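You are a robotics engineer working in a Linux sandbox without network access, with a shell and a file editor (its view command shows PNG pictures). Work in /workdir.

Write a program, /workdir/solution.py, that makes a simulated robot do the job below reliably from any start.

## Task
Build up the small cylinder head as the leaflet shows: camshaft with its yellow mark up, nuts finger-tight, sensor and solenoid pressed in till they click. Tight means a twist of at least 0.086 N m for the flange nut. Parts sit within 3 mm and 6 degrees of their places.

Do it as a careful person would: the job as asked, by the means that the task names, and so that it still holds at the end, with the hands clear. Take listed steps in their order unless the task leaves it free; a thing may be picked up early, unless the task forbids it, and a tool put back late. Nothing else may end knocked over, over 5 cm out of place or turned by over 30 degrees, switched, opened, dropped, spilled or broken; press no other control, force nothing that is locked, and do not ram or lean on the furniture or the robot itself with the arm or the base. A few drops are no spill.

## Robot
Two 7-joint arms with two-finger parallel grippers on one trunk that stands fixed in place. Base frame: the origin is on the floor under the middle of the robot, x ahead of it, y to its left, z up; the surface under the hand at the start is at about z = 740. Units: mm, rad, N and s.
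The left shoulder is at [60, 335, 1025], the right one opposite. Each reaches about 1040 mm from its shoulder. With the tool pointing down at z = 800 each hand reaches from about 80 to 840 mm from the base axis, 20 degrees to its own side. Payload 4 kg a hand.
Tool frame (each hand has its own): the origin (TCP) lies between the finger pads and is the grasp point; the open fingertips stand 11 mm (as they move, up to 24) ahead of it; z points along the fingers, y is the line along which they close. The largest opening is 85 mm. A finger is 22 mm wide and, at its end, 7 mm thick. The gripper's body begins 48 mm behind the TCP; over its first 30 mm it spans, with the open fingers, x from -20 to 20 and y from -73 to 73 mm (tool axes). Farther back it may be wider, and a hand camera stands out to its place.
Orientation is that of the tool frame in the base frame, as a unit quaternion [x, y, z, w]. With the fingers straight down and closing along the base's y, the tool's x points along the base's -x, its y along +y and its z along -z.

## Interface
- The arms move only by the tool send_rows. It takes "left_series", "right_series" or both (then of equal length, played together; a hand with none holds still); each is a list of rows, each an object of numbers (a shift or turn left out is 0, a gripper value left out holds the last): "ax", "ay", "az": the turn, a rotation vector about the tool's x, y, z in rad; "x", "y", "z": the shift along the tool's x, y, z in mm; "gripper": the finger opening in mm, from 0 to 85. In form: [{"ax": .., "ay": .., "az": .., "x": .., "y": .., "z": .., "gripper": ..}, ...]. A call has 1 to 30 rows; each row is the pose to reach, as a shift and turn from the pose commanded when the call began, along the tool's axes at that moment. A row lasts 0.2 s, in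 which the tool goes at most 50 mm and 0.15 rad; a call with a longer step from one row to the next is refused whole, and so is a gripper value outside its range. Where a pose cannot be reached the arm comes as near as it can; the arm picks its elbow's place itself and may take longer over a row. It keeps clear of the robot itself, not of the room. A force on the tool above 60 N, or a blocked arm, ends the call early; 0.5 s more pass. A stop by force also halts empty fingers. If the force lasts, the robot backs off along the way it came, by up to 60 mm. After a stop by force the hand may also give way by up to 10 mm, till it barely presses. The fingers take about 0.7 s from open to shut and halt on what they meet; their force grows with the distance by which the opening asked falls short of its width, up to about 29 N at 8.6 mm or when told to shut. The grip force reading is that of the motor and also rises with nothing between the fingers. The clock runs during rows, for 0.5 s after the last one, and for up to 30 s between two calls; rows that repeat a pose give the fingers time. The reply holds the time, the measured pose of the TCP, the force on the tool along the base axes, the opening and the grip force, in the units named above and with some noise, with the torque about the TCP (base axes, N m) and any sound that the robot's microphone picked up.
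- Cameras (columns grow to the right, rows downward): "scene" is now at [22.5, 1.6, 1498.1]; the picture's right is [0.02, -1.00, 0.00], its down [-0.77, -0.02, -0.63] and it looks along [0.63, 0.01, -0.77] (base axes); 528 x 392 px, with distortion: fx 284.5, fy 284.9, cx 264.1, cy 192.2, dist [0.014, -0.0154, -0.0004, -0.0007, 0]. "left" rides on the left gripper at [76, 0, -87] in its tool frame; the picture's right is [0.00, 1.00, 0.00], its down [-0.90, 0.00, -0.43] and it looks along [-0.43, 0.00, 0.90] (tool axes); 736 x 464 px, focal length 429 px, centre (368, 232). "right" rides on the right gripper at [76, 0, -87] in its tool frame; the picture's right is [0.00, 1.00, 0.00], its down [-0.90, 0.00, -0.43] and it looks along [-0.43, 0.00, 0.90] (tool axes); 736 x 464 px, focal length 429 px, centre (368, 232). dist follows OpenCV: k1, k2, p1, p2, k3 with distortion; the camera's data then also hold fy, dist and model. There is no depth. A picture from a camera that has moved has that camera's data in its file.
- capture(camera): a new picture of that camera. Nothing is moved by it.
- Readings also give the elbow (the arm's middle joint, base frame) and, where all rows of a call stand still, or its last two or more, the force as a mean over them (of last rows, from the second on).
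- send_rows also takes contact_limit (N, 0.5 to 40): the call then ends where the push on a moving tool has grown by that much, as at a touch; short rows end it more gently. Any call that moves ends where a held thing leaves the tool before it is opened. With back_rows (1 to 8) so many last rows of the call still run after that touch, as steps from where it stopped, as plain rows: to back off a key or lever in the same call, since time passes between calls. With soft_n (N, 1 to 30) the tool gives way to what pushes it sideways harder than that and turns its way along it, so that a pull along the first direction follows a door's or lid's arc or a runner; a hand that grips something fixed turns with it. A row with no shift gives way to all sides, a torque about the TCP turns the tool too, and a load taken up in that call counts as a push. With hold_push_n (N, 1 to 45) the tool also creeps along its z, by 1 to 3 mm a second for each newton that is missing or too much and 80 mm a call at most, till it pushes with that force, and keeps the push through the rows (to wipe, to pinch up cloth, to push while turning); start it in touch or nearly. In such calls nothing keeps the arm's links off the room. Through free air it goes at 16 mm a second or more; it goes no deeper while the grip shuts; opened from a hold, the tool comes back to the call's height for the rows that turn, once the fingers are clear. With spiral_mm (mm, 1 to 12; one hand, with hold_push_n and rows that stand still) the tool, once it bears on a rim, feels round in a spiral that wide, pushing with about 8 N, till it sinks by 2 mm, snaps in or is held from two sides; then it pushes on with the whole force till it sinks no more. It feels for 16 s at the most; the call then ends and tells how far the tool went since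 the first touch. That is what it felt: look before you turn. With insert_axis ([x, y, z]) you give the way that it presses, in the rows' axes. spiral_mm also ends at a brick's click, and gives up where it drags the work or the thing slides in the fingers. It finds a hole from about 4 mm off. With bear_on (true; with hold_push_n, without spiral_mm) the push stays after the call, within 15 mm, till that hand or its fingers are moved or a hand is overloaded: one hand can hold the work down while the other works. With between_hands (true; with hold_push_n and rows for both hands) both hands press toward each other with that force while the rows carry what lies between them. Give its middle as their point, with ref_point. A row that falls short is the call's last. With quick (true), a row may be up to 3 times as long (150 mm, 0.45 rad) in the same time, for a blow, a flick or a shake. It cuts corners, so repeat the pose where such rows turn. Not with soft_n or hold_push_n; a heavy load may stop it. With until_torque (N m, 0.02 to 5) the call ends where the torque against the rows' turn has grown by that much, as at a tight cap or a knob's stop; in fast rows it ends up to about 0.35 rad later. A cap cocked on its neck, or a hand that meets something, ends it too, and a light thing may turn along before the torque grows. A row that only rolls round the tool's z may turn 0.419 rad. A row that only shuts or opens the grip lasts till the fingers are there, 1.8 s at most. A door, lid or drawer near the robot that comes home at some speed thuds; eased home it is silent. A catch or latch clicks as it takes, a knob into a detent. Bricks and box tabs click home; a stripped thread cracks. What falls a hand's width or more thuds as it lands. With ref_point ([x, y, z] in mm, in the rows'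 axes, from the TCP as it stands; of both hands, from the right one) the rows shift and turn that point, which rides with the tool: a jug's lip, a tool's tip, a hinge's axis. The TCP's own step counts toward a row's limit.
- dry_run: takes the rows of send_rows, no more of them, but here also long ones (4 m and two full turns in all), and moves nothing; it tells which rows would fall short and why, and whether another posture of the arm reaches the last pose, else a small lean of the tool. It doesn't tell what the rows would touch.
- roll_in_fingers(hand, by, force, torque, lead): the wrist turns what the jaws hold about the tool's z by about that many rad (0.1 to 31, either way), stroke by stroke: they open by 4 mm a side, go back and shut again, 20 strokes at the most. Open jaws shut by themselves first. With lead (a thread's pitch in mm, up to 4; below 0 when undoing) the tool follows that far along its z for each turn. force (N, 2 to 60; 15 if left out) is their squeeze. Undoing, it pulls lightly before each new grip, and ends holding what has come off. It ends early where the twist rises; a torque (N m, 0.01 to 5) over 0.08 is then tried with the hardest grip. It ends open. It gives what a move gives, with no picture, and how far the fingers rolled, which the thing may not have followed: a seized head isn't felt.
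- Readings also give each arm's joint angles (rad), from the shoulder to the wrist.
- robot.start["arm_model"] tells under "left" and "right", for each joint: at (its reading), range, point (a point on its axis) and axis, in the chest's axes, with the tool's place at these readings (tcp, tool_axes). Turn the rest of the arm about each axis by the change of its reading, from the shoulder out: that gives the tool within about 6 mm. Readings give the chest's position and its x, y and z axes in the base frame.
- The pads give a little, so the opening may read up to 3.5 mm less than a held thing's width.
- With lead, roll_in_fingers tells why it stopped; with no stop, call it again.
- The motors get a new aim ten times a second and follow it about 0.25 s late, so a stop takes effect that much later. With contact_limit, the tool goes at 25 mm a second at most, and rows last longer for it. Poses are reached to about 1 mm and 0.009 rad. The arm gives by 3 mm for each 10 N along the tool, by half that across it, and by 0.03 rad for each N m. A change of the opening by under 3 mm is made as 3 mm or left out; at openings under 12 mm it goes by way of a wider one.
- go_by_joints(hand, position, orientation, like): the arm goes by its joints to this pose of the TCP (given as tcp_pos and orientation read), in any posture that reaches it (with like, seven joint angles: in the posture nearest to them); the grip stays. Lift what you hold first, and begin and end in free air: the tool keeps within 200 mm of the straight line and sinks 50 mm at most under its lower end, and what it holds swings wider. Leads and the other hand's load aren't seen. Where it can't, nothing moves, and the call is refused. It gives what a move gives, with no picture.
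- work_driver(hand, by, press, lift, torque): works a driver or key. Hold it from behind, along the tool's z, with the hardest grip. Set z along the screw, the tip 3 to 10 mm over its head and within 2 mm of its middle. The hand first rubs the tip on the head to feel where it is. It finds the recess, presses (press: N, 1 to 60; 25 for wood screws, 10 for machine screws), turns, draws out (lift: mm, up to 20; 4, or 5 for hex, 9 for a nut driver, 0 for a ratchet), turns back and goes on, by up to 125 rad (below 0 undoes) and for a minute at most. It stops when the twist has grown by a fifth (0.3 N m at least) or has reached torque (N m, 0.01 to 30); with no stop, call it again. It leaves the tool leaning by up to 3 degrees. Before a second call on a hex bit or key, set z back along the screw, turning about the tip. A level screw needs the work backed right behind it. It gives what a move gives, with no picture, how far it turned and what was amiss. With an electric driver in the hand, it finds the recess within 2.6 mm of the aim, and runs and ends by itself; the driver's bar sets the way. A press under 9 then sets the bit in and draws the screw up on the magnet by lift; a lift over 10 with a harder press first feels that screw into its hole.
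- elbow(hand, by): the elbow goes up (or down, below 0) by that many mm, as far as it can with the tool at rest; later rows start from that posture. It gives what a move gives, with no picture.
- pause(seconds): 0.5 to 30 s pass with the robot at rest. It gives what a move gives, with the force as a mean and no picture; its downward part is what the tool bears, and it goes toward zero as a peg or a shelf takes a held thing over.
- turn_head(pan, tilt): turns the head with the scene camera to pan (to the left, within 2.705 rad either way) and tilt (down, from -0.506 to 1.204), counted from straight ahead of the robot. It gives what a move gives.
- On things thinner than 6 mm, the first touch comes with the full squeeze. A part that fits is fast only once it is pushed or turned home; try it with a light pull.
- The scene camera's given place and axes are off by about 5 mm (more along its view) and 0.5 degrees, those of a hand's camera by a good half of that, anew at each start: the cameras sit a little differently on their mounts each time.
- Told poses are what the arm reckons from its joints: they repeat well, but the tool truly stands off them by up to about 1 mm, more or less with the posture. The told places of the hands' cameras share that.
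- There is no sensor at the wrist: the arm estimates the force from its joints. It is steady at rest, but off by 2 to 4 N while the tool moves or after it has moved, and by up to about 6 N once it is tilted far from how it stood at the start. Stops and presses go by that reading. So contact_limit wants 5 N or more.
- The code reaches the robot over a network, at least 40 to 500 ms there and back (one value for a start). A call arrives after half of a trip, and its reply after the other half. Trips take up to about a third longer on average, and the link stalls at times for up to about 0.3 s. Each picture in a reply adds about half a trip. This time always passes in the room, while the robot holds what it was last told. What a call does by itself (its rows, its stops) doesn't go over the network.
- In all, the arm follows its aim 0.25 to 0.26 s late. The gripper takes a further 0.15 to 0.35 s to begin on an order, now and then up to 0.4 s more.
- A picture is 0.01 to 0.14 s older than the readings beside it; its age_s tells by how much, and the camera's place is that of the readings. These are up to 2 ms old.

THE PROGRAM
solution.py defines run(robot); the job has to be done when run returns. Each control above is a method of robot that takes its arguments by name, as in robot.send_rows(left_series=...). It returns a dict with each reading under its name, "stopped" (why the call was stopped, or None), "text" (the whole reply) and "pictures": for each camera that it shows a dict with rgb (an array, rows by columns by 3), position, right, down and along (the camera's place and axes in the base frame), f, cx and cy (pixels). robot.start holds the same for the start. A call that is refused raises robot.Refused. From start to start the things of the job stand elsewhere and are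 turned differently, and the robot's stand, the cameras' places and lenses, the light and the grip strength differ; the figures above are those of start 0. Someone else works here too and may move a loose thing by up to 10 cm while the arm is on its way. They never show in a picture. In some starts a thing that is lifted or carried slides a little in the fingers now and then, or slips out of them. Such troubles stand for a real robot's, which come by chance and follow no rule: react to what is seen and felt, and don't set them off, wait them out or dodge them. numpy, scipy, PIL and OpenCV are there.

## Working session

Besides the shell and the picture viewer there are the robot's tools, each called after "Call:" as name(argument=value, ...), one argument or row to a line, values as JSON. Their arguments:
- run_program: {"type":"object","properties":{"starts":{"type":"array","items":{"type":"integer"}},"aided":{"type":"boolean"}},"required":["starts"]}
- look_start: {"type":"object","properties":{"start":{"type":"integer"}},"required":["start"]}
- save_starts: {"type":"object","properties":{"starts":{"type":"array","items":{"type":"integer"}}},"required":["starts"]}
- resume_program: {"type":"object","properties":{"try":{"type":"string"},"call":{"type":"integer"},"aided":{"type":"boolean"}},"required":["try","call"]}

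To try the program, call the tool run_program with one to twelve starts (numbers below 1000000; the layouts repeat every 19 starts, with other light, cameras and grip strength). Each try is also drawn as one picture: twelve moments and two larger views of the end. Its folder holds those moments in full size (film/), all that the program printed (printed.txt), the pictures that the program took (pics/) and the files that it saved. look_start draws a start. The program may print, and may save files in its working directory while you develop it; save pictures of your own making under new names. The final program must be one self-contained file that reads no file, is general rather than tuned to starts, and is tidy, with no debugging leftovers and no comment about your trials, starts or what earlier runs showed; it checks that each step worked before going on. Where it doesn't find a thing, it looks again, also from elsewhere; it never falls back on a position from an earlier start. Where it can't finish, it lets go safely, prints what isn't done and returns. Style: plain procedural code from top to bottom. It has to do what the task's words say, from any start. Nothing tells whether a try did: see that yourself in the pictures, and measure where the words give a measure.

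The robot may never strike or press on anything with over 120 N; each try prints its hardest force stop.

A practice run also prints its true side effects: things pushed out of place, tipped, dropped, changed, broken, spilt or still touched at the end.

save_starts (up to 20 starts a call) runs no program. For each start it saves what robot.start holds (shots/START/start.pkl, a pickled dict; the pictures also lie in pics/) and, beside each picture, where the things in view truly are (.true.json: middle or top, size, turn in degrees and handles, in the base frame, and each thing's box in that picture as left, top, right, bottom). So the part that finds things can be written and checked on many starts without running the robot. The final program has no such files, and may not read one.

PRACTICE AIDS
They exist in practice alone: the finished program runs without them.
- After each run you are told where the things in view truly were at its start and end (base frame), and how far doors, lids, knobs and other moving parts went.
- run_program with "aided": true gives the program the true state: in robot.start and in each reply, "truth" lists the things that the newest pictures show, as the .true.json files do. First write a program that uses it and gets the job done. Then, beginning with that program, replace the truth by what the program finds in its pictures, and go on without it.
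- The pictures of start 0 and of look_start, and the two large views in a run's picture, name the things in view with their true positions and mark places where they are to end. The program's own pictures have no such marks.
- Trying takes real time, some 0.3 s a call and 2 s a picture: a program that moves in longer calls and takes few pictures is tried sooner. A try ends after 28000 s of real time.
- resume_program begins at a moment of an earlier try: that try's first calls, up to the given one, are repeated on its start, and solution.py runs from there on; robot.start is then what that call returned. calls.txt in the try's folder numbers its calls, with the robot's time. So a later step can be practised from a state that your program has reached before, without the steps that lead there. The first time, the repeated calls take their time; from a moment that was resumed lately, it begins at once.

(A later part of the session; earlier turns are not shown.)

```bash
cd /workdir/dev; cat s4_motion.py s5_plan.py
```

```text
# ---------------------------------------------------------------- moving the arms

UPPER_ARM, FOREARM, WRIST = 420.8, 314.3, 309.5
FAR_REACH, NEAR_REACH = 728.0, 258.0


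def wrist_from_shoulder(hand, pose):
    return pose[:3, 3] - WRIST * pose[:3, 2] - ARMS[hand]["shoulder"]


def twist_about(axis, a, b):
    return np.arctan2(cross(a, b) @ axis, a @ b)


def joints_for(hand, pose, swivel):
    """The seven joint angles for a tool pose, with the elbow up and swung out by swivel."""
    mirror = np.array([1, ARMS[hand]["side"], 1])
    span, tool_x, tool_z = (v * mirror for v in (wrist_from_shoulder(hand, pose), pose[:3, 0], pose[:3, 2]))
    length = norm(span)
    out = np.array([-span[1], span[0], 0]) / norm(span[:2])
    aside = np.cos(swivel) * cross(span, out) / length + np.sin(swivel) * out
    lift = np.arccos(np.clip((UPPER_ARM ** 2 + length ** 2 - FOREARM ** 2) / (2 * UPPER_ARM * length), -1, 0.9999))
    upper = np.cos(lift) * span / length + np.sin(lift) * aside
    fore = (span - UPPER_ARM * upper) / FOREARM
    elbow, wrist = cross(upper, fore), cross(fore, tool_z)
    way = 1 if wrist @ elbow > -0.3 * norm(wrist) * norm(elbow) else -1
    return np.array([-heading(upper), np.arccos(upper[2]), twist_about(upper, [-upper[1], upper[0], 0], elbow),
                     angle_between(upper, fore), twist_about(fore, elbow, way * wrist),
                     way * angle_between(fore, tool_z), twist_about(tool_z, way * wrist, cross(tool_x, tool_z))])


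def posture(hand, pose):
    """How awkward a pose is for the arm (infinite beyond its reach), and the best joint angles for it."""
    length = norm(wrist_from_shoulder(hand, pose))
    if not NEAR_REACH < length < FAR_REACH + 0.1:
        return np.inf, None
    best = np.inf, None
    for swivel in (0.3, 0.6, 0.0):
        joints = joints_for(hand, pose, swivel)
        if abs(joints[5]) < 1.95 and abs(joints[6]) < 2.9:
            cost = (3 * (swivel - 0.3) ** 2 + max(0, (abs(joints[5]) - 1.6) / 0.3) ** 2 + 30 * max(0, 0.25 - joints[1]) ** 2
                    + 2 * max(0, abs(joints[6]) - 1.9) ** 2)
            best = min(best, (cost, joints), key=lambda option: option[0])
            if cost < 0.27:
                break
    across = max(0, -ARMS[hand]["side"] * pose[1, 3] / 250)
    return best[0] + max(0, (length - 670) / 45) ** 2 + max(0, (310 - length) / 50) ** 2 + across ** 2, best[1]


def within_reach(hand, pose):
    """The pose, drawn level towards the shoulder as far as the arm's length needs it."""
    span = wrist_from_shoulder(hand, pose)
    too_far = norm(span[:2]) - np.sqrt(FAR_REACH ** 2 - span[2] ** 2)
    return shift(*(-max(too_far, 0) * span[:2] / norm(span[:2]))) @ pose


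def note_reply(hand, reply):
    STATE["reply"] = reply
    if reply["stopped"] or dev_extra(reply): dev("   reply", hand, str(reply["stopped"]).split("; the commanded")[0], "|", dev_extra(reply), dev_state(hand))  # dev
    return reply


def send(hand, poses, grip=None, **options):
    """One call that takes the tool through these poses."""
    here, rows = inv(tool_pose(hand)), []
    for pose in poses:
        local = here @ pose
        values = np.r_[local[:3, 3], Rotation.from_matrix(local[:3, :3]).as_rotvec()]
        rows.append(dict(zip(("x", "y", "z", "ax", "ay", "az"), map(float, values))))
        if grip is not None:
            rows[-1]["gripper"] = float(np.clip(grip, 0, 85))
    return note_reply(hand, STATE["robot"].send_rows(**{hand + "_series": rows}, **options))


def path_between(start, goal, step):
    """Poses from start to goal that set off and arrive gently."""
    first, change = angles_of(start), angles_of(goal) - angles_of(start)
    change[0] = wrap(change[0])
    count = int(max(norm(goal[:3, 3] - start[:3, 3]) / step, norm(change) / 0.13)) + 2
    shares = np.cumsum([0.5] + [1] * (count - 2) + [0.5]) / (count - 1)
    return [pointing(start[:3, 3] + (goal[:3, 3] - start[:3, 3]) * s, *(first + change * s)) for s in shares]


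def follow(hand, path, grip=None, **options):
    """Takes the tool along the path; tells whether it got through without a stop."""
    for first in range(0, len(path), 22):
        if send(hand, [within_reach(hand, pose) for pose in path[first:first + 22]], grip, **options)["stopped"]:
            return False
    return True


def go(hand, goal, step=30.0, grip=None, **options):
    return follow(hand, path_between(tool_pose(hand), goal, step), grip, **options)


def is_at(hand, goal, distance=5.0, angle=0.04):
    off = inv(goal) @ tool_pose(hand)
    return norm(off[:3, 3]) < distance and Rotation.from_matrix(off[:3, :3]).magnitude() < angle


def settle(hand, goal):
    """Takes out what the arm is still off its goal."""
    for _ in range(2):
        if is_at(hand, goal, 0.4, 0.006):
            break
        go(hand, goal)
    dev("   settled", (inv(goal) @ tool_pose(hand)))  # dev


def raised(pose, z):
    return shift(z=max(0, z - pose[2, 3])) @ pose


def swing(hand, goal):
    """Goes through free air by the joints, into the easiest posture for the goal or for a pose above it."""
    robot = STATE["robot"]
    for like_planned in (True, False):
        for rise in (0, 110, 200):
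            pose = within_reach(hand, shift(z=rise) @ goal)
            joints = posture(hand, pose)[1]
            wish = {"like": joints.tolist()} if like_planned and joints is not None else {}
            try:
                reply = robot.go_by_joints(hand=hand, position=pose[:3, 3].tolist(),
                                           orientation=Rotation.from_matrix(pose[:3, :3]).as_quat().tolist(), **wish)
            except robot.Refused as why:
                dev("   refused", like_planned, rise, str(why))  # dev
                continue
            return not note_reply(hand, reply)["stopped"]
    return go(hand, goal)


def travel(hand, goal, grip=None):
    """Up, across over everything, and down to the goal."""
    start, goal = tool_pose(hand), within_reach(hand, goal)
    height = clear_height(start, goal)
    if start[2, 3] < height - 5 and not go(hand, raised(start, height), 42):
        return False
    if not swing(hand, within_reach(hand, raised(goal, height))):
        return False
    if not is_at(hand, goal) or (grip is not None and abs(grip - finger_gap(hand)) > 3):
        go(hand, goal, 42, grip)
    return is_at(hand, goal, 12, 0.06)


def viewpoint(camera_place, yaw, lean=0.0):
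    """The tool pose that puts the camera there, looking down and by lean towards yaw."""
    pose = pointing((0, 0, 0), yaw, lean - CAMERA_LEAN)
    return shift(*(np.array(camera_place) - apply(pose, CAMERA_IN_TOOL[:3, 3]))) @ pose


def park(hand):
    side = ARMS[hand]["side"]
    goal = pointing((330, 540 * side, TABLE + 290), pi + 0.6 * side, -0.2)
    if not is_at(hand, goal, 30, 0.3):
        travel(hand, goal)


def make_way_for(hand):
    park("right" if hand == "left" else "left")
# ---------------------------------------------------------------- room for the hand

MAP_CORNER, MAP_SIZE = np.array([0.0, -800.0]), (1600, 1250)
MARGINS = ((1, np.inf), (4, 2.0), (9, 0.6))


def height_map(things):
    """The height of what stands on each square millimetre of the table."""
    heights = np.zeros(MAP_SIZE, np.uint8)
    hulls = [apply(thing["pose"], corners_of(solid)) for thing in things for solid in SHAPES[thing["kind"]]["solids"]]
    for hull in sorted(hulls, key=lambda points: points[:, 2].max()):
        cells = np.round(hull[:, :2] - MAP_CORNER).astype(np.int32)
        cv2.fillConvexPoly(heights, cv2.convexHull(cells), round(hull[:, 2].max() - TABLE))
    return heights


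def obstacles(but=None):
    heights = height_map(placed(but))
    return [cv2.dilate(heights, cv2.getStructuringElement(cv2.MORPH_ELLIPSE, (2 * margin + 1,) * 2)) for margin, _ in MARGINS]


def clear_height(start, goal):
    """The height at which the hand passes over all that stands between these poses."""
    lane = np.zeros(MAP_SIZE, np.uint8)
    cv2.line(lane, *(np.round(pose[:2, 3] - MAP_CORNER).astype(int).tolist() for pose in (start, goal)), 1, 320)
    return TABLE + 105 + max(100.0, (height_map(placed()) * lane).max() if the("leaflet") else 218.0)


@cache
def gripper_points(gap):
    """Points all over the gripper; those far from the fingertips stand off a little more."""
    points = []
    for solid in gripper_solids(gap):
        far = solid["middle"][2] < -70
        half = solid["half"] + 3 * far
        axes = [np.linspace(-h, h, 2 + int(2 * h / (14 if far else 7))) for h in half]
        grid = np.stack(np.meshgrid(*axes), -1).reshape(-1, 3)
        grid = grid[(np.abs(grid) > half - 0.01).any(1)]
        if solid["round"]:
            grid[:, :2] /= np.maximum(norm(grid[:, :2], axis=1, keepdims=True) / half[0], 1)
        points.append(solid["middle"] + grid)
    return np.vstack(points)


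def tightness(tool, gaps, maps):
    """How tight a pose is for the gripper at these openings: infinite where it would touch."""
    points = apply(tool, np.vstack([gripper_points(gap) for gap in gaps]))
    points = points[points[:, 2] < TABLE + 220]
    for (_, cost), heights in zip(MARGINS, maps):
        if (points[:, 2] < TABLE + 0.8 + sample(heights, points[:, :2] - MAP_CORNER)).any():
            return cost
    return 0.0


# ---------------------------------------------------------------- ways to hold the parts

def hold(frame, width, low, tilt, cost, fits):
    """The tool's pose on a part: the fingers close along the frame's y, lean about it, and end at
    the height low. With some holds the part fits into the head; the others serve to move it."""
    aside = 7 * np.sin(tilt)
    tool = (frame @ shift(z=low + (11 - abs(aside)) * abs(np.sin(tilt))) @ pointing((0, 0, 0), 0, tilt)
            @ shift(-aside, 0, -fingertip(width)))
    return {"tool": tool, "width": width, "cost": cost, "fits": fits}


def plug_holds():
    holds = []
    for yaw, way in ((0, 1), (pi, -1)):
        for lean in (0.95, 0.8, 0.45, 0, -0.45):
            frame = shift(z=38 - 14 * min(lean, 0)) @ turn(y=-pi / 2) @ shift(z=-12) @ turn(z=yaw)
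            for low in (2, 6) if abs(lean) < 0.5 else (2,):
                holds.append(hold(frame, 23, low, -way * lean, low / 6 + abs(lean - 0.8) / 2, way > 0 and lean > 0.7))
    return holds


TILTS = (0, 0.25, -0.25, 0.5, -0.5, 0.78, -0.78)
HOLDS = {
    "tappet": [hold(np.eye(4), 30, 15.5, tilt, 25 * abs(tilt), True) for tilt in (0, 0.15, -0.15)]
    + [hold(np.eye(4), 30, 4, tilt, abs(tilt), False) for tilt in TILTS],
    "camshaft": [hold(shift(z=-6) @ turn(z=pi + roll) @ turn(y=-pi / 2) @ turn(z=yaw), 23, -10, tilt, 6 * abs(tilt), True)
                 for yaw in (0, pi) for roll in (0, 0.2, -0.2) for tilt in (0, 0.2, -0.2)],
    "cap": [hold(np.eye(4), 66, 5, tilt, 4 * abs(tilt), abs(tilt) < 0.6) for tilt in TILTS]
    + [hold(turn(z=pi / 2), 18, 8, tilt, 0.5 + abs(tilt), False) for tilt in TILTS],
    "nut": [hold(np.eye(4), 13, 3.2, tilt, abs(tilt), tilt == 0) for tilt in TILTS],
    "solenoid": plug_holds(), "sensor": plug_holds(),
}
SEATS = {
    "tappet": [shift(x, y, 58) for x, y in BORES],
    "camshaft": [shift(0, CAM_Y, CAM_Z - 45) @ ON_REST],
    "cap": [shift(x, y, CAM_Z) for x, y in SADDLES],
    "nut": [shift(x, y, CAP_TOP) for x, y in STUDS],
    "solenoid": [shift(*PORTS["solenoid"], PORT_TOP - 23)], "sensor": [shift(*PORTS["sensor"], PORT_TOP - 23)],
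}
# How far above its seat a part first touches the head, and how far it may stay above it when it is set in.
ENTRY = {"tappet": 14, "camshaft": 20, "cap": 28, "nut": 8, "solenoid": 23, "sensor": 23}
THREAD, PITCH, NUT_TORQUE = 7.5, 1.25, 0.2
PROUD = {"tappet": 3.5, "camshaft": 2.5, "cap": 2.5, "nut": 10.5, "solenoid": 10, "sensor": 10}


def alike(kind, pose, anyhow=False):
    """The poses in which the part looks the same; anyhow, a nut's flats may point any way."""
    if kind in PLUG_LENGTH and abs(pose[2, 2]) < 0.7:
        return [pose @ turn(z=heading(pose[2, :2]) + pi + roll) for roll in (0, 0.15, -0.15, 0.35, -0.35)]
    count = {"camshaft": 1, "cap": 2, "nut": 24 if anyhow else 6}.get(kind, 24)
    return [pose @ turn(z=2 * pi * k / count) for k in range(count)]


def easiest(hand, grip, poses, maps, rise=0.0):
    """Of the part's poses, the one that is easiest with this hold: its cost, itself and the opening."""
    best = np.inf, None, None
    for pose in poses:
        tool = pose @ grip["tool"]
        if tool[2, 2] > -0.5:
            continue
        cost = posture(hand, shift(z=rise) @ tool)[0] + 6 * abs(tool[2, 1])
        for extra, dearer in ((14, 0), (7, 0.8)):
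            if cost + dearer < best[0]:
                total = cost + dearer + tightness(tool, (grip["width"], grip["width"] + extra), maps)
                if total < best[0]:
                    best = total, pose, grip["width"] + extra
    return best


def cheapest(plans):
    return min(plans, key=lambda plan: plan["cost"], default={"cost": np.inf})


def free_seats(kind):
    return [seat for seat in SEATS[kind] if not any(thing["seat"] is seat for thing in THINGS)]


def ways_into_head(kind, maps):
    """For each hand and hold that can fit such a part, the easiest free seat."""
    ways = []
    for hand in HANDS:
        for grip in (grip for grip in HOLDS[kind] if grip["fits"]):
            cost, seat = min(((easiest(hand, grip, alike(kind, the("head")["pose"] @ seat, True), maps, ENTRY[kind])[0], seat)
                              for seat in free_seats(kind)), key=lambda option: option[0])
            if cost < np.inf:
                ways.append({"hand": hand, "grip": grip, "seat": seat, "cost": cost + grip["cost"]})
    return ways


def with_pick(way, kind, pose, maps):
    cost, pose, opening = easiest(way["hand"], way["grip"], alike(kind, pose), maps, 10)
    return {**way, "cost": way["cost"] + cost, "pick": pose, "opening": opening}


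def free_spots(count):
    """Bare places on the table, those in easy reach of both hands first."""
    heights = height_map(placed())
    room = cv2.distanceTransform(np.uint8(BARE & (sample(heights, TABLE_GRID[..., :2] - MAP_CORNER) == 0)), cv2.DIST_L2, 5) * 10
    costs = norm(TABLE_GRID[..., :2] - [480, 0], axis=-1) + 5 * np.maximum(90 - room, 0) + 1e4 * (room < 45)
    spots = []
    while len(spots) < count and costs.min() < 1e4:
        spots.append(TABLE_GRID[np.unravel_index(costs.argmin(), costs.shape)])
        costs[norm(TABLE_GRID - spots[-1], axis=-1) < 70] = 1e4
    return spots


def plan_for(thing):
    """How to take the part: straight into a seat or, where that is awkward, first to a handier place."""
    kind, maps = thing["kind"], obstacles(thing)
    ways = ways_into_head(kind, maps)
    direct = cheapest(with_pick(way, kind, thing["pose"], maps) for way in ways)
    if not ways or direct["cost"] < cheapest(ways)["cost"] + 6:
        return direct
    picks = [with_pick({"hand": hand, "grip": grip, "seat": None, "cost": grip["cost"] + 3}, kind, thing["pose"], maps)
             for hand in HANDS for grip in HOLDS[kind]]
    picks = sorted(picks, key=lambda plan: plan["cost"])[:6]
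    plans, lies = [direct], usual_way(kind)
    for spot in free_spots(6):
        for yaw in np.arange(0, 2 * pi, pi / 6) if kind not in ("tappet", "nut") else (0,):
            pose = shift(*spot) @ turn(z=yaw) @ lies
            onwards = cheapest(with_pick(way, kind, pose, maps) for way in ways)["cost"]
            for pick in picks:
                if pick["cost"] + onwards < cheapest(plans)["cost"]:
                    cost = easiest(pick["hand"], pick["grip"], alike(kind, pose, True), maps, 10)[0]
                    plans.append({**pick, "cost": pick["cost"] + cost + onwards, "spot": pose})
    return cheapest(plans)
```

```bash
cd /workdir/dev; cat s6_look.py s7_handle.py s8_main.py
```

```text
# ---------------------------------------------------------------- looking round

LOOSE = ("stand", "camshaft", "solenoid", "sensor", "cap", "tappet", "nut")


class Stuck(Exception):
    """The job cannot go on."""


def look_down(hand, point, kinds=LOOSE, height=300, turned=0.0):
    """Looks at the table from above this point and notes what stands there."""
    outwards, maps = heading(np.array(point[:2]) - ARMS[hand]["shoulder"][:2]), obstacles()
    views = [(within_reach(hand, viewpoint((*point[:2], TABLE + height + more), outwards + pi + turned + aside)), abs(aside) + more / 40)
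             for more in (0, 80) for aside in (0, 0.8, -0.8, 1.6, -1.6, 2.3, -2.3)]
    view = min(views, key=lambda v: v[1] + posture(hand, v[0])[0] + tightness(shift(z=-25) @ v[0], (85,), maps))[0]
    make_way_for(hand)
    travel(hand, view, 85)
    shot = take_shot(hand)
    note_things(shot, kinds)
    return shot


def find_head():
    for hand, point in (("left", (600, 110)), ("right", (600, -110)), ("left", (480, 250)), ("left", (700, 0))):
        look_down(hand, point, [kind for kind in ("head", "leaflet") if not the(kind)], 620)
        if the("head") and the("leaflet"):
            return
    if not the("head"):
        raise Stuck("the cylinder head was not found")


def set_head(pose):
    the("head")["pose"] = pose
    for thing in THINGS:
        if thing["seat"] is not None:
            thing["pose"] = pose @ thing["seat"]


def get_to_know(hand):
    """Calibrates the hand's camera on the head."""
    for height in (375, 340, 420):
        head = the("head")["pose"]
        outwards = heading(head[:2, 3] - ARMS[hand]["shoulder"][:2])
        shots = []
        make_way_for(hand)
        for yaw in outwards + pi + np.array([-1.3, 0, 1.3]):
            travel(hand, viewpoint(head[:3, 3] + [10 * np.cos(yaw), 10 * np.sin(yaw), height], yaw), 85)
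            shots.append(take_shot(hand))
        pose, score = calibrate(hand, shots, shift(*head[:2, 3], TABLE) @ turn(z=heading(head[:3, 0])))
        dev("score", score)  # dev
        if score > 0.6:
            return set_head(pose)
        ARMS[hand]["mount"] = np.eye(4)
        THINGS[:] = [thing for thing in THINGS if thing["kind"] != "head"]
        find_head()
    raise Stuck("the %s camera could not be calibrated" % hand)


def survey(hand):
    for x in (690, 420):
        look_down(hand, (x, 280 * ARMS[hand]["side"]), height=410)


def search(kind):
    """Looks the table over, from closer and from other sides, till such a part turns up."""
    for height, turned in ((380, 0), (300, 1.2)):
        for x, y in ((560, -100), (560, 200), (400, -300), (400, 0), (400, 350), (650, 400), (780, 100), (780, -200), (620, -400)):
            look_down("left" if y > 50 else "right", (x, y), height=height, turned=turned)
            if loose(kind):
                return
    raise Stuck("no %s was found" % kind)


def loose(kind):
    return [thing for thing in placed() if thing["kind"] == kind and thing["seat"] is None]


def remeasure_head(shot):
    head = the("head")
    pose = slide(SHAPES["head"], head["pose"], shot, 3, placed(head))[0]
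    pose, score = fit(SHAPES["head"], pose, shot, (3, 3, 1, 0.002, 0.002, 0.01), placed(head))
    dev("   head", inv(head["pose"]) @ pose, score)  # dev
    if score > 0.45:
        set_head(pose)
    return score > 0.45


# ---------------------------------------------------------------- taking and putting

def set_fingers(hand, gap):
    send(hand, [tool_pose(hand)], gap)


def feel_to(hand, goal, limit=7.0, pace=2.0):
    """Goes slowly to the goal and stops at a touch; gives the way that is left."""
    start = tool_pose(hand)
    count = int(np.clip(norm(goal[:3, 3] - start[:3, 3]) / pace, 2, 30))
    send(hand, [shift(*(start[:3, 3] - goal[:3, 3]) * (1 - k / count)) @ goal for k in range(1, count + 1)], contact_limit=limit)
    dev("   felt", inv(goal) @ tool_pose(hand), dev_state(hand))  # dev
    return norm(goal[:3, 3] - tool_pose(hand)[:3, 3])


def push_down(hand, force, rows=10, **options):
    """Presses straight down with this force, however the tool leans."""
    tool = tool_pose(hand)
    reply = send(hand, [tool] * rows, hold_push_n=force, insert_axis=(-tool[2, :3]).tolist(), **options)
    dev("   pushed", force, tool_pose(hand)[:3, 3] - tool[:3, 3], dev_state(hand))  # dev
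    return reply


def holds_it(hand, width):
    return width - 4.5 < finger_gap(hand) < width + 3.0


def held_pose(hand):
    return tool_pose(hand) @ ARMS[hand]["in_hand"]


def remeasure_held(shot):
    """Finds how the part truly lies in the fingers, also after it has slid in them."""
    arm, tool = ARMS[shot["hand"]], shot["tool"]
    form, believed = SHAPES[arm["held"]["kind"]], tool @ arm["in_hand"]
    pads = tool @ shift(z=fingertip(arm["width"]) - 8)
    nudges = shifts(np.linspace(-2, 2, 9), 0, 0)
    slides = np.vstack([shifts(np.linspace(-9, 9, 37), 0, np.linspace(-3, 9, 9)) @ turn(y=a) for a in np.linspace(-0.3, 0.3, 11)])
    fits = [fit(form, best_match(form, believed, pads @ moves @ inv(pads), shot)[0], shot, (2, 0.4, 1, 0.01, 0.05, 0.02), axes=tool)
            for moves in (nudges, slides)]
    pose, score = fits[int(fits[1][1] > fits[0][1] + 0.08)]
    dev("   held", *[v for p, s in fits for v in (inv(pads) @ p @ inv(believed) @ pads, s)])  # dev
    if score > 0.2:
        arm["in_hand"] = inv(tool) @ pose
    return score > 0.2


def take(thing, plan):
    """Picks the part up; tells whether the hand now holds it."""
    hand, grip = plan["hand"], plan["grip"]
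    make_way_for(hand)
    if not travel(hand, plan["pick"] @ grip["tool"] @ shift(z=-75), plan["opening"]):
        return False
    pose, score = measure(thing["kind"], plan["pick"], take_shot(hand), placed(thing), 5)
    dev("   hover", pose[:3, 3] - plan["pick"][:3, 3], inv(plan["pick"]) @ pose, score)  # dev
    if score < 0.25:
        return False
    thing["pose"], tool = pose, pose @ grip["tool"]
    go(hand, tool @ shift(z=-28))
    settle(hand, tool @ shift(z=-28))
    if feel_to(hand, tool, pace=3.5) < 3:
        settle(hand, tool)
        set_fingers(hand, 0)
        dev("   shut", dev_state(hand))  # dev
        if holds_it(hand, grip["width"]):
            in_hand = inv(tool_pose(hand)) @ pose
            in_hand[1, 3] -= apply(in_hand, middle_of(SHAPES[thing["kind"]]))[1]
            ARMS[hand].update(held=thing, in_hand=in_hand, as_taken=in_hand, width=grip["width"])
            thing["pose"] = None
            go(hand, shift(z=45) @ tool_pose(hand), 15)
            if still_held(hand):
                remeasure_held(take_shot(hand))
            return still_held(hand)
        set_fingers(hand, plan["opening"])
    go(hand, tool @ shift(z=-75))
    return False


def still_held(hand):
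    """Whether the part is still in the fingers; one that is gone has to be found anew."""
    arm = ARMS[hand]
    if arm["held"] and not holds_it(hand, arm["width"]):
        dev("LOST", arm["held"]["kind"], dev_state(hand))  # dev
        THINGS[:] = [thing for thing in THINGS if thing is not arm["held"]]
        arm["held"], STATE["dropped at"] = None, held_pose(hand)[:3, 3]
    return arm["held"] is not None


def let_go(hand, opening):
    """Opens the fingers and draws them off the part."""
    arm = ARMS[hand]
    arm["held"]["pose"], arm["held"] = held_pose(hand), None
    set_fingers(hand, opening)
    go(hand, tool_pose(hand) @ shift(z=-60), 15)


def bring_over(hand, pose, rise, in_hand):
    """Carries the part to above its goal; gives the goal as it is easiest to reach, and the opening."""
    arm = ARMS[hand]
    grip = {"tool": inv(in_hand), "width": arm["width"]}
    cost, goal, opening = easiest(hand, grip, alike(arm["held"]["kind"], pose, True), obstacles(), rise)
    dev("   bring over", cost, opening)  # dev
    if cost == np.inf:
        return None, None
    arrived = travel(hand, shift(z=rise + 25) @ goal @ grip["tool"])
    return (goal, opening) if still_held(hand) and arrived else (None, None)


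def put_down(hand, spot):
    """Lays the held part on the table; tells whether it lies there."""
    arm = ARMS[hand]
    for in_hand in (arm["in_hand"], arm["as_taken"]):
        goal, opening = bring_over(hand, spot, 15, in_hand) if still_held(hand) else (None, None)
        if goal is not None:
            tool = goal @ inv(in_hand)
            go(hand, shift(z=14) @ tool)
            feel_to(hand, shift(z=-3) @ tool, 5, 1.2)
            if still_held(hand):
                let_go(hand, opening)
                return True
    return False


def lay_aside(hand):
    """Frees the hand by laying its part on some bare place."""
    for spot in free_spots(4):
        for yaw in (0, pi / 2, pi, -pi / 2):
            if still_held(hand):
                put_down(hand, shift(*spot) @ turn(z=yaw) @ usual_way(ARMS[hand]["held"]["kind"]))
    if still_held(hand):
        raise Stuck("there is no place to lay a %s down" % ARMS[hand]["held"]["kind"])


# ---------------------------------------------------------------- fitting the parts

def line_up(hand, seat, rise):
    """Measures the held part and the head; gives the tool's pose with the part in the seat."""
    shot = take_shot(hand)
    if not (remeasure_held(shot) & remeasure_head(shot)):
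        return None
    tool = the("head")["pose"] @ seat @ inv(ARMS[hand]["in_hand"])
    go(hand, shift(z=rise) @ tool, 15)
    settle(hand, shift(z=rise) @ tool)
    return tool if still_held(hand) else None


def proud_of(hand, tool):
    return tool_pose(hand)[2, 3] - tool[2, 3]


def set_in(hand, seat):
    """Lowers the held part into its seat; gives the opening to let go with, or None where it won't go in."""
    kind = ARMS[hand]["held"]["kind"]
    goal, opening = bring_over(hand, the("head")["pose"] @ seat, ENTRY[kind], ARMS[hand]["in_hand"])
    if goal is None:
        return None
    seat = inv(the("head")["pose"]) @ goal
    if line_up(hand, seat, ENTRY[kind] + 5) is None:
        return None
    for _ in range(3):
        tool = line_up(hand, seat, ENTRY[kind] + 5)
        if tool is None:
            return None
        feel_to(hand, shift(z=-2) @ tool, 7, 1.3)
        dev("   proud", kind, proud_of(hand, tool))  # dev
        if proud_of(hand, tool) > PROUD[kind] and still_held(hand):
            push_down(hand, 10, spiral_mm=3.5)
            dev("   SPIRAL proud", kind, proud_of(hand, tool))  # dev
        if not still_held(hand):
            return None
        take_shot(hand)  # dev
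        if proud_of(hand, tool) < PROUD[kind]:
            return opening
        go(hand, shift(z=ENTRY[kind] + 12 - proud_of(hand, tool)) @ tool_pose(hand), 6)
    return None


def start_thread(hand, stud):
    """Gives the held nut its first turn on the stud, under a light push."""
    room = 2.85 - ARMS[hand]["side"] * STATE["reply"][hand + "_joint angles"][6]
    tool = tool_pose(hand)
    axis = shift(*held_pose(hand)[:3, 3])
    send(hand, [axis @ turn(z=-a) @ inv(axis) @ tool for a in np.arange(0, min(room, 3.0), 0.12)], hold_push_n=5)
    dev("   first turn", min(room, 3.0), tool_pose(hand)[:3, 3] - tool[:3, 3], dev_state(hand))  # dev
    before = np.array(STATE["reply"][hand + "_force"])  # dev
    feel_to(hand, shift(z=4) @ tool_pose(hand), 5, 0.7)  # dev
    dev("   pull", np.array(STATE["reply"][hand + "_force"]) - before, held_pose(hand)[2, 3] - stud[2, 3])  # dev
    return min(room, 3.0)


def run_down(hand, stud, turned):
    """Turns the nut down till it is tight; tells whether it is, after the turns that its thread takes."""
    for _ in range(5):
        left = max(0.0, THREAD - turned * PITCH / (2 * pi))
        go(hand, pointing(stud[:3, 3] + [0, 0, left + 3.5 + fingertip(13)], angles_of(tool_pose(hand))[0]), 3)
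        reply = note_reply(hand, STATE["robot"].roll_in_fingers(hand=hand, by=31, lead=PITCH, torque=NUT_TORQUE))
        turned += float(reply["text"].split("fingers rolled:")[1].split()[0])
        dev("   rolled", turned, tool_pose(hand)[:3, 3] - stud[:3, 3])  # dev
        if reply["stopped"]:
            return "twist" in reply["stopped"] and turned * PITCH / (2 * pi) > THREAD - 1.5
    return False


def tighten(hand, seat):
    stud = the("head")["pose"] @ seat
    turned = start_thread(hand, stud)
    set_fingers(hand, 21)
    tight = run_down(hand, stud, turned)
    dev("   TIGHT" if tight else "   NOT TIGHT")  # dev
    return tight


def press_home(hand, thing):
    """Presses the plug in with shut fingertips; tells whether it clicked."""
    top = thing["pose"] @ shift(z=PLUG_LENGTH[thing["kind"]])
    maps = obstacles(thing)
    options = [(h, pointing(top[:3, 3], yaw) @ shift(z=-fingertip(0))) for h in HANDS for yaw in np.arange(0, 2 * pi, pi / 6)]
    hand, tool = min(options, key=lambda o: posture(o[0], shift(z=20) @ o[1])[0] + tightness(o[1], (0,), maps) + (o[0] != hand))
    make_way_for(hand)
    if not travel(hand, shift(z=50) @ tool, 0):
        return False
    take_shot(hand)  # dev
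    go(hand, shift(z=20) @ tool)
    settle(hand, shift(z=20) @ tool)
    feel_to(hand, shift(z=-2) @ tool, 6, 1.3)
    clicked = any("snap" in push_down(hand, force)["text"] for force in (20, 35, 45))
    dev("   CLICK" if clicked else "   NO CLICK", proud_of(hand, tool))  # dev
    go(hand, shift(z=70) @ tool, 15)
    return clicked


def mark_roll(shot, pose):
    """By how much the yellow mark stands turned about the camshaft, or None where it doesn't show."""
    rim = ring(-124, 21, pitch=0.5)[:, :3]
    points = apply(pose, rim)
    facing = ((camera_of(shot)[:3, 3] - points) * (points - apply(pose, [0, 0, -124]))).sum(1) > 0
    pixels, shown = shown_at(shot, points, shot["covered"])
    rim, yellow = rim[facing & shown], sample(tints(shot)["yellow"], pixels[facing & shown])
    if len(rim) < 50 or np.sort(yellow)[-8] < np.median(yellow) + 0.12:
        return None
    return heading(rim[yellow > (np.sort(yellow)[-8] + np.median(yellow)) / 2].mean(0))


def inspect(hand, thing):
    shot = take_shot(hand)
    remeasure_head(shot)
    form, others = SHAPES[thing["kind"]], placed(thing)
    turns = np.arange(0, pi / 3, 0.13) if thing["kind"] == "nut" else (0,)
    pose = max((best_match(form, thing["pose"] @ turn(z=a), shifts(0, 0, np.arange(-2, 14, 0.5)), shot, others) for a in turns), key=lambda f: f[1])[0]
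    pose, score = fit(form, pose, shot, (0.4, 0.4, 2, 0.02, 0.02, 0.05), others)
    dev("   inspect", thing["kind"], pose[:3, 3] - thing["pose"][:3, 3], inv(thing["pose"]) @ pose, score)  # dev
    if thing["kind"] == "camshaft":
        shot = look_down(hand, apply(thing["pose"], [0, 0, -110]), (), 290)
        dev("   mark", np.degrees(mark_roll(shot, thing["pose"]) or 9))  # dev


def install(hand, seat):
    """Fits the held part; tells whether that worked."""
    thing = ARMS[hand]["held"]
    opening = set_in(hand, seat)
    if opening is None:
        return False
    if thing["kind"] == "nut":
        tighten(hand, seat)
    let_go(hand, opening)
    thing["seat"] = seat
    set_head(the("head")["pose"])
    if thing["kind"] in PLUG_LENGTH:
        inspect(hand, thing)  # dev
        press_home(hand, thing)
    inspect(hand, thing)
    return True


# ---------------------------------------------------------------- the job

STEPS = (("tappet",), ("camshaft",), ("cap",), ("nut",), ("solenoid", "sensor"))


def fit_one(kinds):
    """One try at bringing a part of these kinds a step nearer to its seat."""
    if STATE["dropped at"] is not None:
        place, STATE["dropped at"] = STATE["dropped at"], None
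        look_down("left" if place[1] > 0 else "right", place, height=380)
    if not any(loose(kind) for kind in kinds):
        search(kinds[0])
    plan = cheapest({**plan_for(thing), "thing": thing} for kind in kinds for thing in loose(kind))
    if plan["cost"] == np.inf:
        raise Stuck("no way to take a %s" % kinds[0])
    place, kind = centre_of(plan["thing"]), plan["thing"]["kind"]
    look_down(plan["hand"], place)
    near = [thing for thing in loose(kind) if norm(centre_of(thing) - place) < 15]
    if not near:
        return
    plan = plan_for(near[0])
    dev("PLAN", kind, plan["cost"], plan.get("hand"), "seat" if plan.get("seat") is not None else plan.get("spot"))  # dev
    if plan["cost"] < np.inf and take(near[0], plan):
        if plan["seat"] is None:
            put_down(plan["hand"], plan["spot"])
        else:
            install(plan["hand"], plan["seat"])
        lay_aside(plan["hand"])


def run(robot):
    STATE.update(robot=robot, reply=robot.start)
    for hand in HANDS:
        ARMS[hand]["camera"] = inv(tool_pose(hand)) @ told_place(robot.start["pictures"][hand])
    try:
        find_head()
        for hand in HANDS:
            get_to_know(hand)
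            survey(hand)
        for step in STEPS:
            for _ in range(8 + 2 * sum(len(SEATS[kind]) for kind in step)):
                if any(free_seats(kind) for kind in step):
                    fit_one([kind for kind in step if free_seats(kind)])
            if any(free_seats(kind) for kind in step):
                raise Stuck("too many tries")
    except Stuck as why:
        print("Not done:", why)
        dev("STUCK", why)  # dev
    look_down("left", the("head")["pose"][:3, 3], height=330)  # dev
    for hand in HANDS:
        park(hand)
```

```bash
cd /workdir/dev; cat devlib.py off.py build.sh; ls /workdir /workdir/runs | head -100
```

```text
import pickle as _pk, copy as _cp, traceback as _tb
_N=[0]; _LOG=[]; _OUT=[]
def _f(a):
    if isinstance(a,np.ndarray) and a.shape==(4,4): return '<%s %s>'%(_f(a[:3,3]),_f(np.degrees(Rotation.from_matrix(a[:3,:3]).as_euler('ZYX'))))
    if isinstance(a,(np.ndarray,list,tuple)) and len(a) and not isinstance(a[0],str): return '['+' '.join(_f(v) for v in a)+']'
    if isinstance(a,(float,np.floating)): return ('%.2f'%a).rstrip('0').rstrip('.')
    return str(a)
def dev(*a):
    t='%6.1f '%(STATE['reply']['time'] if STATE['reply'] else 0)+' '.join(_f(v) for v in a)
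    if STATE['robot'] is None: print(t)
    else: open('log.txt','a').write(t+'\n')
def dev_shot(hand,reply={}):
    _N[0]+=1
    _LOG.append(dict(n=_N[0],hand=hand,gap=finger_gap(hand),**_cp.deepcopy(dict(arms=ARMS,things=THINGS)),time=STATE['reply']['time'],truth=reply.get('truth'),bare=np.packbits(BARE)))
    dev('      shot',_N[0]-1,hand)
    _pk.dump(_LOG,open('shots.pkl','wb'))
_STD=('time','left_','right_','chest','head pan','left joints allow','right joints allow','stopped')
def dev_extra(r): return ' | '.join(l for l in r['text'].split('\n') if not l.startswith(_STD))
def dev_state(h):
    r=STATE['reply']; return 'p=%s F=%s T=%s gap=%s gf=%s j7=%s'%(_f(r[h+'_tcp_pos']),_f(r[h+'_force']),_f(r[h+'_wrist_torque']),r[h+'_finger_gap'],r[h+'_grip_force'],r[h+'_joint angles'][6] if h+'_joint angles' in r else list(r))
# offline access to the solution's functions
import glob,json,pickle,os,warnings,time
warnings.filterwarnings('ignore')
_d=os.path.dirname(os.path.abspath(__file__))
for _p in sorted(glob.glob(_d+'/s[0-9]_*.py'))+[_d+'/devlib.py']: exec(compile(open(_p).read(),_p,'exec'))
def loadpic(f):
    f=f[:-4] if f.endswith('.png') else f
    d=json.load(open(f+'.json')); d={k:(np.array(v,float) if isinstance(v,list) else v) for k,v in d.items()}
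    d['rgb']=cv2.imread(f+'.png')[:,:,::-1].copy(); return d
def loadshot(f,gap=85.2):
    p=loadpic(f); s=shot_from(p,'left' if 'left' in os.path.basename(f) else 'right',gap); s['rgb']=p['rgb']; s['file']=f; return s
def rundir(r): return glob.glob(f'/workdir/runs/{int(r):03d}_*')[0] if str(r).isdigit() else r
def runshots(r):
    d=rundir(r); log=pickle.load(open(d+'/shots.pkl','rb')); fs=[f for f in sorted(glob.glob(d+'/pics/*.png'),key=lambda f:int(os.path.basename(f).split('_')[0])) if not os.path.basename(f).startswith('000') and 'scene' not in f]
    return list(zip(log,fs))
def restore(entry):
    e,f=entry
    for h in ARMS: ARMS[h].update(e['arms'][h])
    THINGS[:]=e['things']; return loadshot(f,e['gap'])
def overlay(shot,items,s=3,box=None,pad=20):
    uv=[in_picture(visible_edges(SHAPES[k] if isinstance(k,str) else k,p,shot,o),p,shot)[1] for k,p,o in items]
    if box is None:
        a=np.vstack(uv+[np.zeros((0,2))]); box=np.clip(np.r_[a.min(0)-pad,a.max(0)+pad],0,[736,464,736,464]).astype(int) if len(a) else (0,0,736,464)
    x0,y0,x1,y1=box; im=cv2.resize(shot['rgb'][y0:y1,x0:x1,::-1],None,fx=s,fy=s,interpolation=cv2.INTER_CUBIC)
    for k,a in enumerate(uv):
        for u in (a-[x0,y0]+.5)*s-.5:
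            x,y=int(round(u[0])),int(round(u[1])); col=[(0,255,0),(255,255,0),(255,0,255),(0,255,255)][k%4]
            if s>=3: cv2.circle(im,(x,y),1,col,-1)
            elif 0<=x<im.shape[1] and 0<=y<im.shape[0]: im[y,x]=col
    return im
def label(im,t): return cv2.putText(np.ascontiguousarray(im),str(t),(3,14),0,0.45,(0,255,0),1)
def tile(ims,cols,out='/tmp/a.png'):
    rows=[]
    for k in range(0,len(ims),cols):
        r=ims[k:k+cols]; H=max(i.shape[0] for i in r); rows.append(np.hstack([np.pad(i,((0,H-i.shape[0]),(0,4),(0,0))) for i in r]))
    W=max(r.shape[1] for r in rows); cv2.imwrite(out,np.vstack([np.pad(r,((0,4),(0,W-r.shape[1]),(0,0))) for r in rows]))

def truthof(r): return pickle.load(open(rundir(r)+'/truth.pkl','rb'))
KIND={'small cylinder head':'head','bucket tappet':'tappet','short camshaft':'camshaft','camshaft bearing cap':'cap','flange nut':'nut','cam sensor':'sensor','oil solenoid':'solenoid','sensor stand':'stand','camshaft rest':'rest','leaflet':'leaflet'}
#!/bin/sh
# build.sh [extra main file]
cd /workdir/dev; cat s[0-9]_*.py devlib.py $1 > ../solution.py; python3 -m py_compile ../solution.py
/workdir:
__pycache__
dev
pics
runs
shots
solution.py
start0

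/workdir/runs:
002_start1
003_start0
004_start0
005_start0
006_start0
007_start1
007_start5
008_start13
008_start17
008_start26
008_start29
008_start31
008_start35
009_start2
010_start100
010_start101
010_start102
010_start103
010_start104
010_start105
010_start106
010_start107
010_start108
010_start109
010_start110
010_start111
```

```bash
cd /workdir; ls runs/010_start102 runs/010_start102/film; cat runs/010_start102/log.txt | cut -c1-260 | head -150
```

```text
runs/010_start102:
calls.txt
film
film.png
log.txt
pics
printed.txt
shots.pkl
solution.py

runs/010_start102/film:
00_0s.png
01_46s.png
02_111s.png
03_159s.png
04_254s.png
05_356s.png
06_545s.png
07_849s.png
08_1123s.png
09_1350s.png
10_1730s.png
11_1942s.png
  18.3       shot 0 left
  18.3    things hea[571 75]0.82
  26.0       shot 1 left
  33.0       shot 2 left
  38.7       shot 3 left
  38.7 calibrated left [-1.24 -0.39 5.19] [0.11 0.37 -0.19] head [569.38 73.57 739.76] -117.01 views [0 0.11 -0.11 -0.02 -0.03 0.09 0.02 -0.08 0]
  38.7 score 0.9
  45.7       shot 4 left
  45.7    things cam[757 350]0.68 sol[715 23]0.71 cap[616 345]0.83 cap[520 360]0.80
  53.8       shot 5 left
  53.8    things cap[616 346]0.88 cap[520 360]0.87 tap[440 109]0.72
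  66.9       shot 6 right
  72.3       shot 7 right
  78.9       shot 8 right
  78.9 calibrated right [3.08 -2.75 -6.19] [-0.05 -0.24 0.09] head [569.98 73.39 739.38] -117.09 views [0.04 0.01 0.07 -0.02 -0.01 -0.09 -0.02 -0 -0.04]
  78.9 score 0.91
  86.3       shot 9 right
  86.3    things sol[716 22]0.55 tap[685 -287]0.70 nut[689 -111]0.88 nut[529 -353]0.89
  93.5       shot 10 right
  93.5    things sen[473 -320]0.66 tap[499 -135]0.74 tap[426 -149]0.66 nut[422 -236]0.82 nut[530 -353]0.84 nut[363 -77]0.90
 104.5       shot 11 right
 104.5    things tap[685 -287]0.68 nut[689 -110]0.91
 104.5 PLAN tappet 2 right seat
 112.7       shot 12 right
 112.7    hover [-0.01 -0.22 0.01] <[-0.05 0.22 0.01] [0.02 -0 0]> 0.5
 117.0    settled <[0.74 0.39 -0.28] [0.08 -0.04 0.34]>
 119.4    felt <[-0.17 -0.3 0.52] [-0.27 -0.1 -0.12]> p=[684.9 -286.7 778.6] F=[0.3 1 0.6] T=[-0.21 0.1 0.35] gap=44.4 gf=0.0 j7=-0.492
 120.6    settled <[0.02 -0.35 0.02] [-0.27 0.02 -0.11]>
 122.5    shut p=[685 -286.6 779] F=[0.8 1 0.6] T=[-0.19 0.11 0.3] gap=29.6 gf=33.7 j7=-0.497
 124.3       shot 13 right
 124.3    held <[-0.3 -0.02 -0.1] [-0 -0.23 -0]> 0.77 <[-0.3 -0.02 -0.1] [-0 -0.23 -0]> 0.77
 124.3    bring over 2 44
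 131.7       shot 14 right
 131.7    held <[0.67 0 1.24] [-0 0.1 -0.02]> 0.57 <[0.25 0.02 1.9] [-0 0 -0.02]> 0.6
 131.7    head <[-0.26 0.02 0.49] [0.04 0.03 0.01]> 0.72
 136.2    settled <[-0.64 -0.55 0.67] [-0.23 -0.09 0.16]>
 136.2       shot 15 right
 136.2    held <[-0.35 0.01 0.56] [0 -0.09 0.02]> 0.59 <[-0.84 0 1.27] [-0 -0.52 -0]> 0.61
 136.2    head <[-0.08 -0.12 -0.16] [-0.03 0.02 0.01]> 0.67
 140.5    settled <[-0.16 -0.46 -0.35] [0.16 -0.02 -0.18]>
 144.5    felt <[0.17 0.39 -3.05] [-0.26 0.28 0.31]> p=[545.9 -5 839.4] F=[-1.5 -2 4.9] T=[0.05 0.13 0.36] gap=29.6 gf=33.7 j7=0.297
 144.5    proud tappet 1.05
 144.5       shot 16 right
 148.8       shot 17 right
 148.8    head <[0.15 0.35 -0.1] [-0.02 0 0.02]> 0.77
 148.8    inspect tappet [0.15 -0.06 0.72] <[-0.02 0.16 0.72] [0 -0.1 -0.19]> 0.67
 165.7       shot 18 left
 165.7    things tap[439 110]0.72 nut[362 -79]0.89
 165.7 PLAN tappet 2 left seat
 175.9       shot 19 left
 175.9    hover [0.36 -0.23 0.04] <[-0.11 -0.41 0.04] [-0.17 -0.01 0.01]> 0.65
 180.2    settled <[0.41 0.46 -0.19] [-0.05 0.07 0.1]>
 182.6    felt <[-0.09 0.51 0.71] [-0.15 -0.4 -0.55]> p=[439.1 109.6 778.4] F=[-1.5 0.2 0] T=[0 -0.18 0.24] gap=44.4 gf=0.0 j7=0.899
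 184.9    settled <[0.77 0.24 -0.29] [0.43 -0.02 0.17]>
 186.8    shut p=[439.3 108.7 779.6] F=[-0.3 0.9 -0.5] T=[-0.08 -0.06 0.19] gap=29.6 gf=34.0 j7=0.901
 188.6       shot 20 left
 188.6    held <[-0.18 0.02 -0.41] [-0 -0.32 -0.1]> 0.78 <[-0.18 0.02 -0.41] [-0 -0.32 -0.1]> 0.78
 188.6    bring over 2.02 44
 201.4       shot 21 left
 201.4    held <[0.12 -0.03 -0.2] [-0 0.2 -0.05]> 0.68 <[0.12 -0.03 -0.2] [-0 0.2 -0.05]> 0.68
 201.4    head <[0.11 -0.87 0.48] [0.16 -0.02 0]> 0.72
 203.5    settled <[-0.28 -0.08 0.23] [0.12 0.08 0.28]>
 203.5       shot 22 left
 203.5    held <[0.05 0.01 -0.04] [-0 0.08 -0.04]> 0.74 <[0.05 0.01 -0.04] [-0 0.08 -0.04]> 0.74
 203.5    head <[0.07 -0.41 0.19] [-0.06 -0.02 0]> 0.66
 207.9    settled <[-0.34 -0.7 0.25] [0.15 0.22 0.08]>
 211.7    felt <[-0.37 0.32 -1.85] [0.15 0.22 0.08]> p=[618.8 139.8 837.1] F=[-0.6 0.5 3.7] T=[0.02 0.04 0.21] gap=29.6 gf=33.8 j7=-1.63
 211.7    proud tappet -0.15
 211.7       shot 23 left
 215.5       shot 24 left
 215.5    head <[0.13 0.43 0.03] [0 -0.02 -0]> 0.72
 215.5    inspect tappet [-0.11 0.05 0.91] <[0.01 -0.11 0.91] [-0 0.12 0.1]> 0.79
 232.3       shot 25 right
 232.3    things sta[600 -194]0.53 tap[499 -135]0.70 tap[425 -149]0.58 nut[421 -236]0.88 nut[529 -353]0.91
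 232.3 PLAN tappet 2.03 right seat
 242.3       shot 26 right
 242.3    hover [-0.02 -0.5 -0.13] <[0.5 -0.02 -0.13] [0.03 -0 -0]> 0.59
 246.5    settled <[0.5 -0.07 0.43] [-0.32 -0.08 -0.08]>
 248.7    felt <[-0.3 -0.38 -0.67] [0.09 0.41 0.4]> p=[498.4 -135.4 779.6] F=[0.3 -0.9 0.6] T=[-0.02 0.18 0.27] gap=44.1 gf=0.1 j7=0.785
 251.1    settled <[-0.1 -0.57 0.23] [-0.4 -0.08 -0.08]>
 252.7    shut p=[498.3 -135.3 778.8] F=[-0.7 0.5 0.7] T=[-0.25 0.02 0.21] gap=29.9 gf=33.7 j7=0.778
 254.5       shot 27 right
 254.5    held <[0.18 -0.03 -0.35] [-0 -0.24 -0.03]> 0.66 <[0.18 -0.03 -0.35] [-0 -0.24 -0.03]> 0.66
 254.5    bring over 2.04 44
 261.7       shot 28 right
 261.7    held <[0.09 -0.01 -0.16] [-0 0.03 -0.01]> 0.55 <[0.09 -0.01 -0.16] [-0 0.03 -0.01]> 0.55
 261.7    head <[-0.36 0.61 -0.57] [-0.08 0.01 0.01]> 0.75
 265.2    settled <[0.13 -0.02 -0.29] [-0.11 0.07 -0.02]>
 265.2       shot 29 right
 265.2    held <[-0.02 -0.01 0.09] [0 0.2 0.02]> 0.69 <[-0.33 -0.03 0.56] [0 0.09 0.03]> 0.68
 265.2    head <[-0.12 -0.19 0.4] [-0.01 -0 0]> 0.71
 269.5    settled <[-0.02 -0.4 1.2] [0.29 -0.28 0.2]>
 272.4    reply right stopped in row 10 (right hand): the force on the tool changed by as much as was asked |  p=[569.1 41.4 847.8] F=[0.1 -0.3 -0.6] T=[-0.05 0.07 0.39] gap=29.9 gf=34.1 j7=0.312
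 272.4    felt <[0.18 0.07 -13.1] [-0.28 -0.08 0.08]> p=[569.1 41.4 847.8] F=[0.1 -0.3 -0.6] T=[-0.05 0.07 0.39] gap=29.9 gf=34.1 j7=0.312
 272.4    proud tappet 11.1
 279.9    reply right stopped in row 10 (right hand): it sank and bears again, or is held from two sides | the right tool went since the first touch: [-1.0, -1.1, 0.3] p=[568.1 40.3 837] F=[-0.5 -0.6 0.3] T=[0.08 0.05 0.02] gap=29.9 gf=33.9 j7=0.321
 279.9    pushed 10 [-1 -1.1 -10.8] p=[568.1 40.3 837] F=[-0.5 -0.6 0.3] T=[0.08 0.05 0.02] gap=29.9 gf=33.9 j7=0.321
 279.9    SPIRAL proud tappet 0.3
 279.9       shot 30 right
 283.7       shot 31 right
 283.7    head <[0.17 0.21 -0.41] [0.01 -0.01 -0]> 0.78
 283.7    inspect tappet [-0.16 0.08 0.85] <[-0 -0.17 0.85] [-0 0.03 0.16]> 0.71
 303.1       shot 32 left
 303.1    things tap[425 -149]0.70 nut[362 -78]0.90 nut[421 -236]0.92 nut[689 -110]0.91
 303.1 PLAN tappet 2.36 left seat
 311.9       shot 33 left
 311.9    hover [0.04 -0.17 -0.04] <[-0.16 -0.07 -0.04] [0.05 -0 0]> 0.71
 316.2    settled <[0.73 -0.69 -0.69] [-0.26 0.42 -0.04]>
 318.6    felt <[-0.07 0.39 -0.19] [0.15 -0.08 0.08]> p=[424.6 -148.7 779.2] F=[-1.3 1.7 -0.4] T=[-0.24 -0.1 0.04] gap=44.4 gf=0.1 j7=0.63
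 321.1    settled <[-0.27 0.43 1.01] [0.15 -0.08 0.08]>
 323.0    shut p=[424.9 -148.6 778.1] F=[-1.2 0.4 -0.4] T=[-0.12 -0.09 0.05] gap=29.9 gf=34.3 j7=0.625
 324.8       shot 34 left
 324.8    held <[-0.12 0.01 -0.29] [0 -0.43 0.01]> 0.79 <[-0.12 0.01 -0.29] [0 -0.43 0.01]> 0.79
 324.8    bring over 2 44
 337.0       shot 35 left
 337.0    held <[0.05 0.01 -0.1] [-0 0.19 -0.09]> 0.59 <[0.05 0.01 -0.1] [-0 0.19 -0.09]> 0.59
 337.0    head <[0.2 -0.94 0.51] [0.04 0.04 0.01]> 0.65
 341.5    settled <[-0.56 -0.54 0.96] [0.43 -0.2 -0.35]>
 341.5       shot 36 left
 341.5    held <[0.01 -0.06 -0.06] [0 -0.22 0]> 0.62 <[0.01 -0.06 -0.06] [0 -0.22 0]> 0.62
 341.5    head <[-0.09 -0.01 -0.2] [-0.1 0.03 -0]> 0.64
 345.8    settled <[-0.32 -0.06 0.02] [-0.24 -0.01 -0.08]>
 350.0    reply left stopped in row 16 (left hand): the force on the tool changed by as much as was asked |  p=[594.7 93 836.1] F=[-0.9 -1.6 1] T=[-0.03 -0.14 0.11] gap=29.9 gf=34.0 j7=-1.735
 350.0    felt <[0.06 -0.02 -2.28] [0.08 0.05 0.02]> p=[594.7 93 836.1] F=[-0.9 -1.6 1] T=[-0.03 -0.14 0.11] gap=29.9 gf=34.0 j7=-1.735
 350.0    proud tappet 0.28
 350.0       shot 37 left
 353.9       shot 38 left
 353.9    head <[0.03 0.16 0.12] [0.15 0.03 0.01]> 0.73
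 353.9    inspect tappet [-0.09 0.05 0.03] <[-0.01 -0.1 0.03] [-0 -0.13 0.2]> 0.85
 362.9       shot 39 left
 362.9    things cam[757 350]0.66
 362.9 PLAN camshaft 0.54 left seat
 371.5       shot 40 left
 371.5    hover [-0.21 -0.19 0.33] <[0.33 0.21 0.2] [0 0.01 0.02]> 0.65
 376.0    settled <[0.19 0.23 -0.12] [-0.35 -0.03 -0.41]>
 378.4    felt <[0.1 -0.57 0.68] [0.13 0.05 0.16]> p=[755.9 340.8 798.6] F=[-1.2 1.1 -0.3] T=[-0.16 -0.17 0.19] gap=36.8 gf=0.1 j7=-1.634
 380.7    settled <[0.31 -0.37 -1.02] [-0.35 -0.44 -0.33]>
 382.1    shut p=[756.2 341.1 800.3] F=[-0.9 0.9 -1.1] T=[-0.11 -0.26 0.18] gap=24.1 gf=33.2 j7=-1.641
 383.9       shot 41 left
 383.9    held <[-0.12 0.04 0.17] [0.06 -0.14 0]> 0.46 <[-0.12 0.04 0.17] [0.06 -0.14 0]> 0.46
 383.9    bring over 0.05 37
 391.1       shot 42 left
 391.1    held <[0 0.02 1] [-0.23 -1.4 0]> 0.49 <[-0.07 0.03 1.11] [-0.23 -1.48 0]> 0.5
 391.1    head <[-0.16 0.07 -0.04] [0.02 0.01 0]> 0.76
 394.3    settled <[0.23 0.27 0.02] [0.04 -0.13 -0.12]>
 394.3       shot 43 left
 394.3    held <[-0.05 -0.03 0.07] [-0 -0.07 0]> 0.49 <[-0.05 -0.03 0.07] [-0 -0.07 0]> 0.49
 394.3    head <[0.22 -0.13 -0.04] [-0.01 0.02 0.01]> 0.73
 398.6    settled <[0.15 -0.25 0.55] [0.03 -0.04 0.18]>
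 403.4    felt <[-0.66 0.31 -1.46] [0.02 -0.09 -0.33]> p=[584.1 72 854.9] F=[-1.4 1.7 -3.4] T=[-0.14 -0.05 0.17] gap=23.5 gf=34.1 j7=-1.785
```

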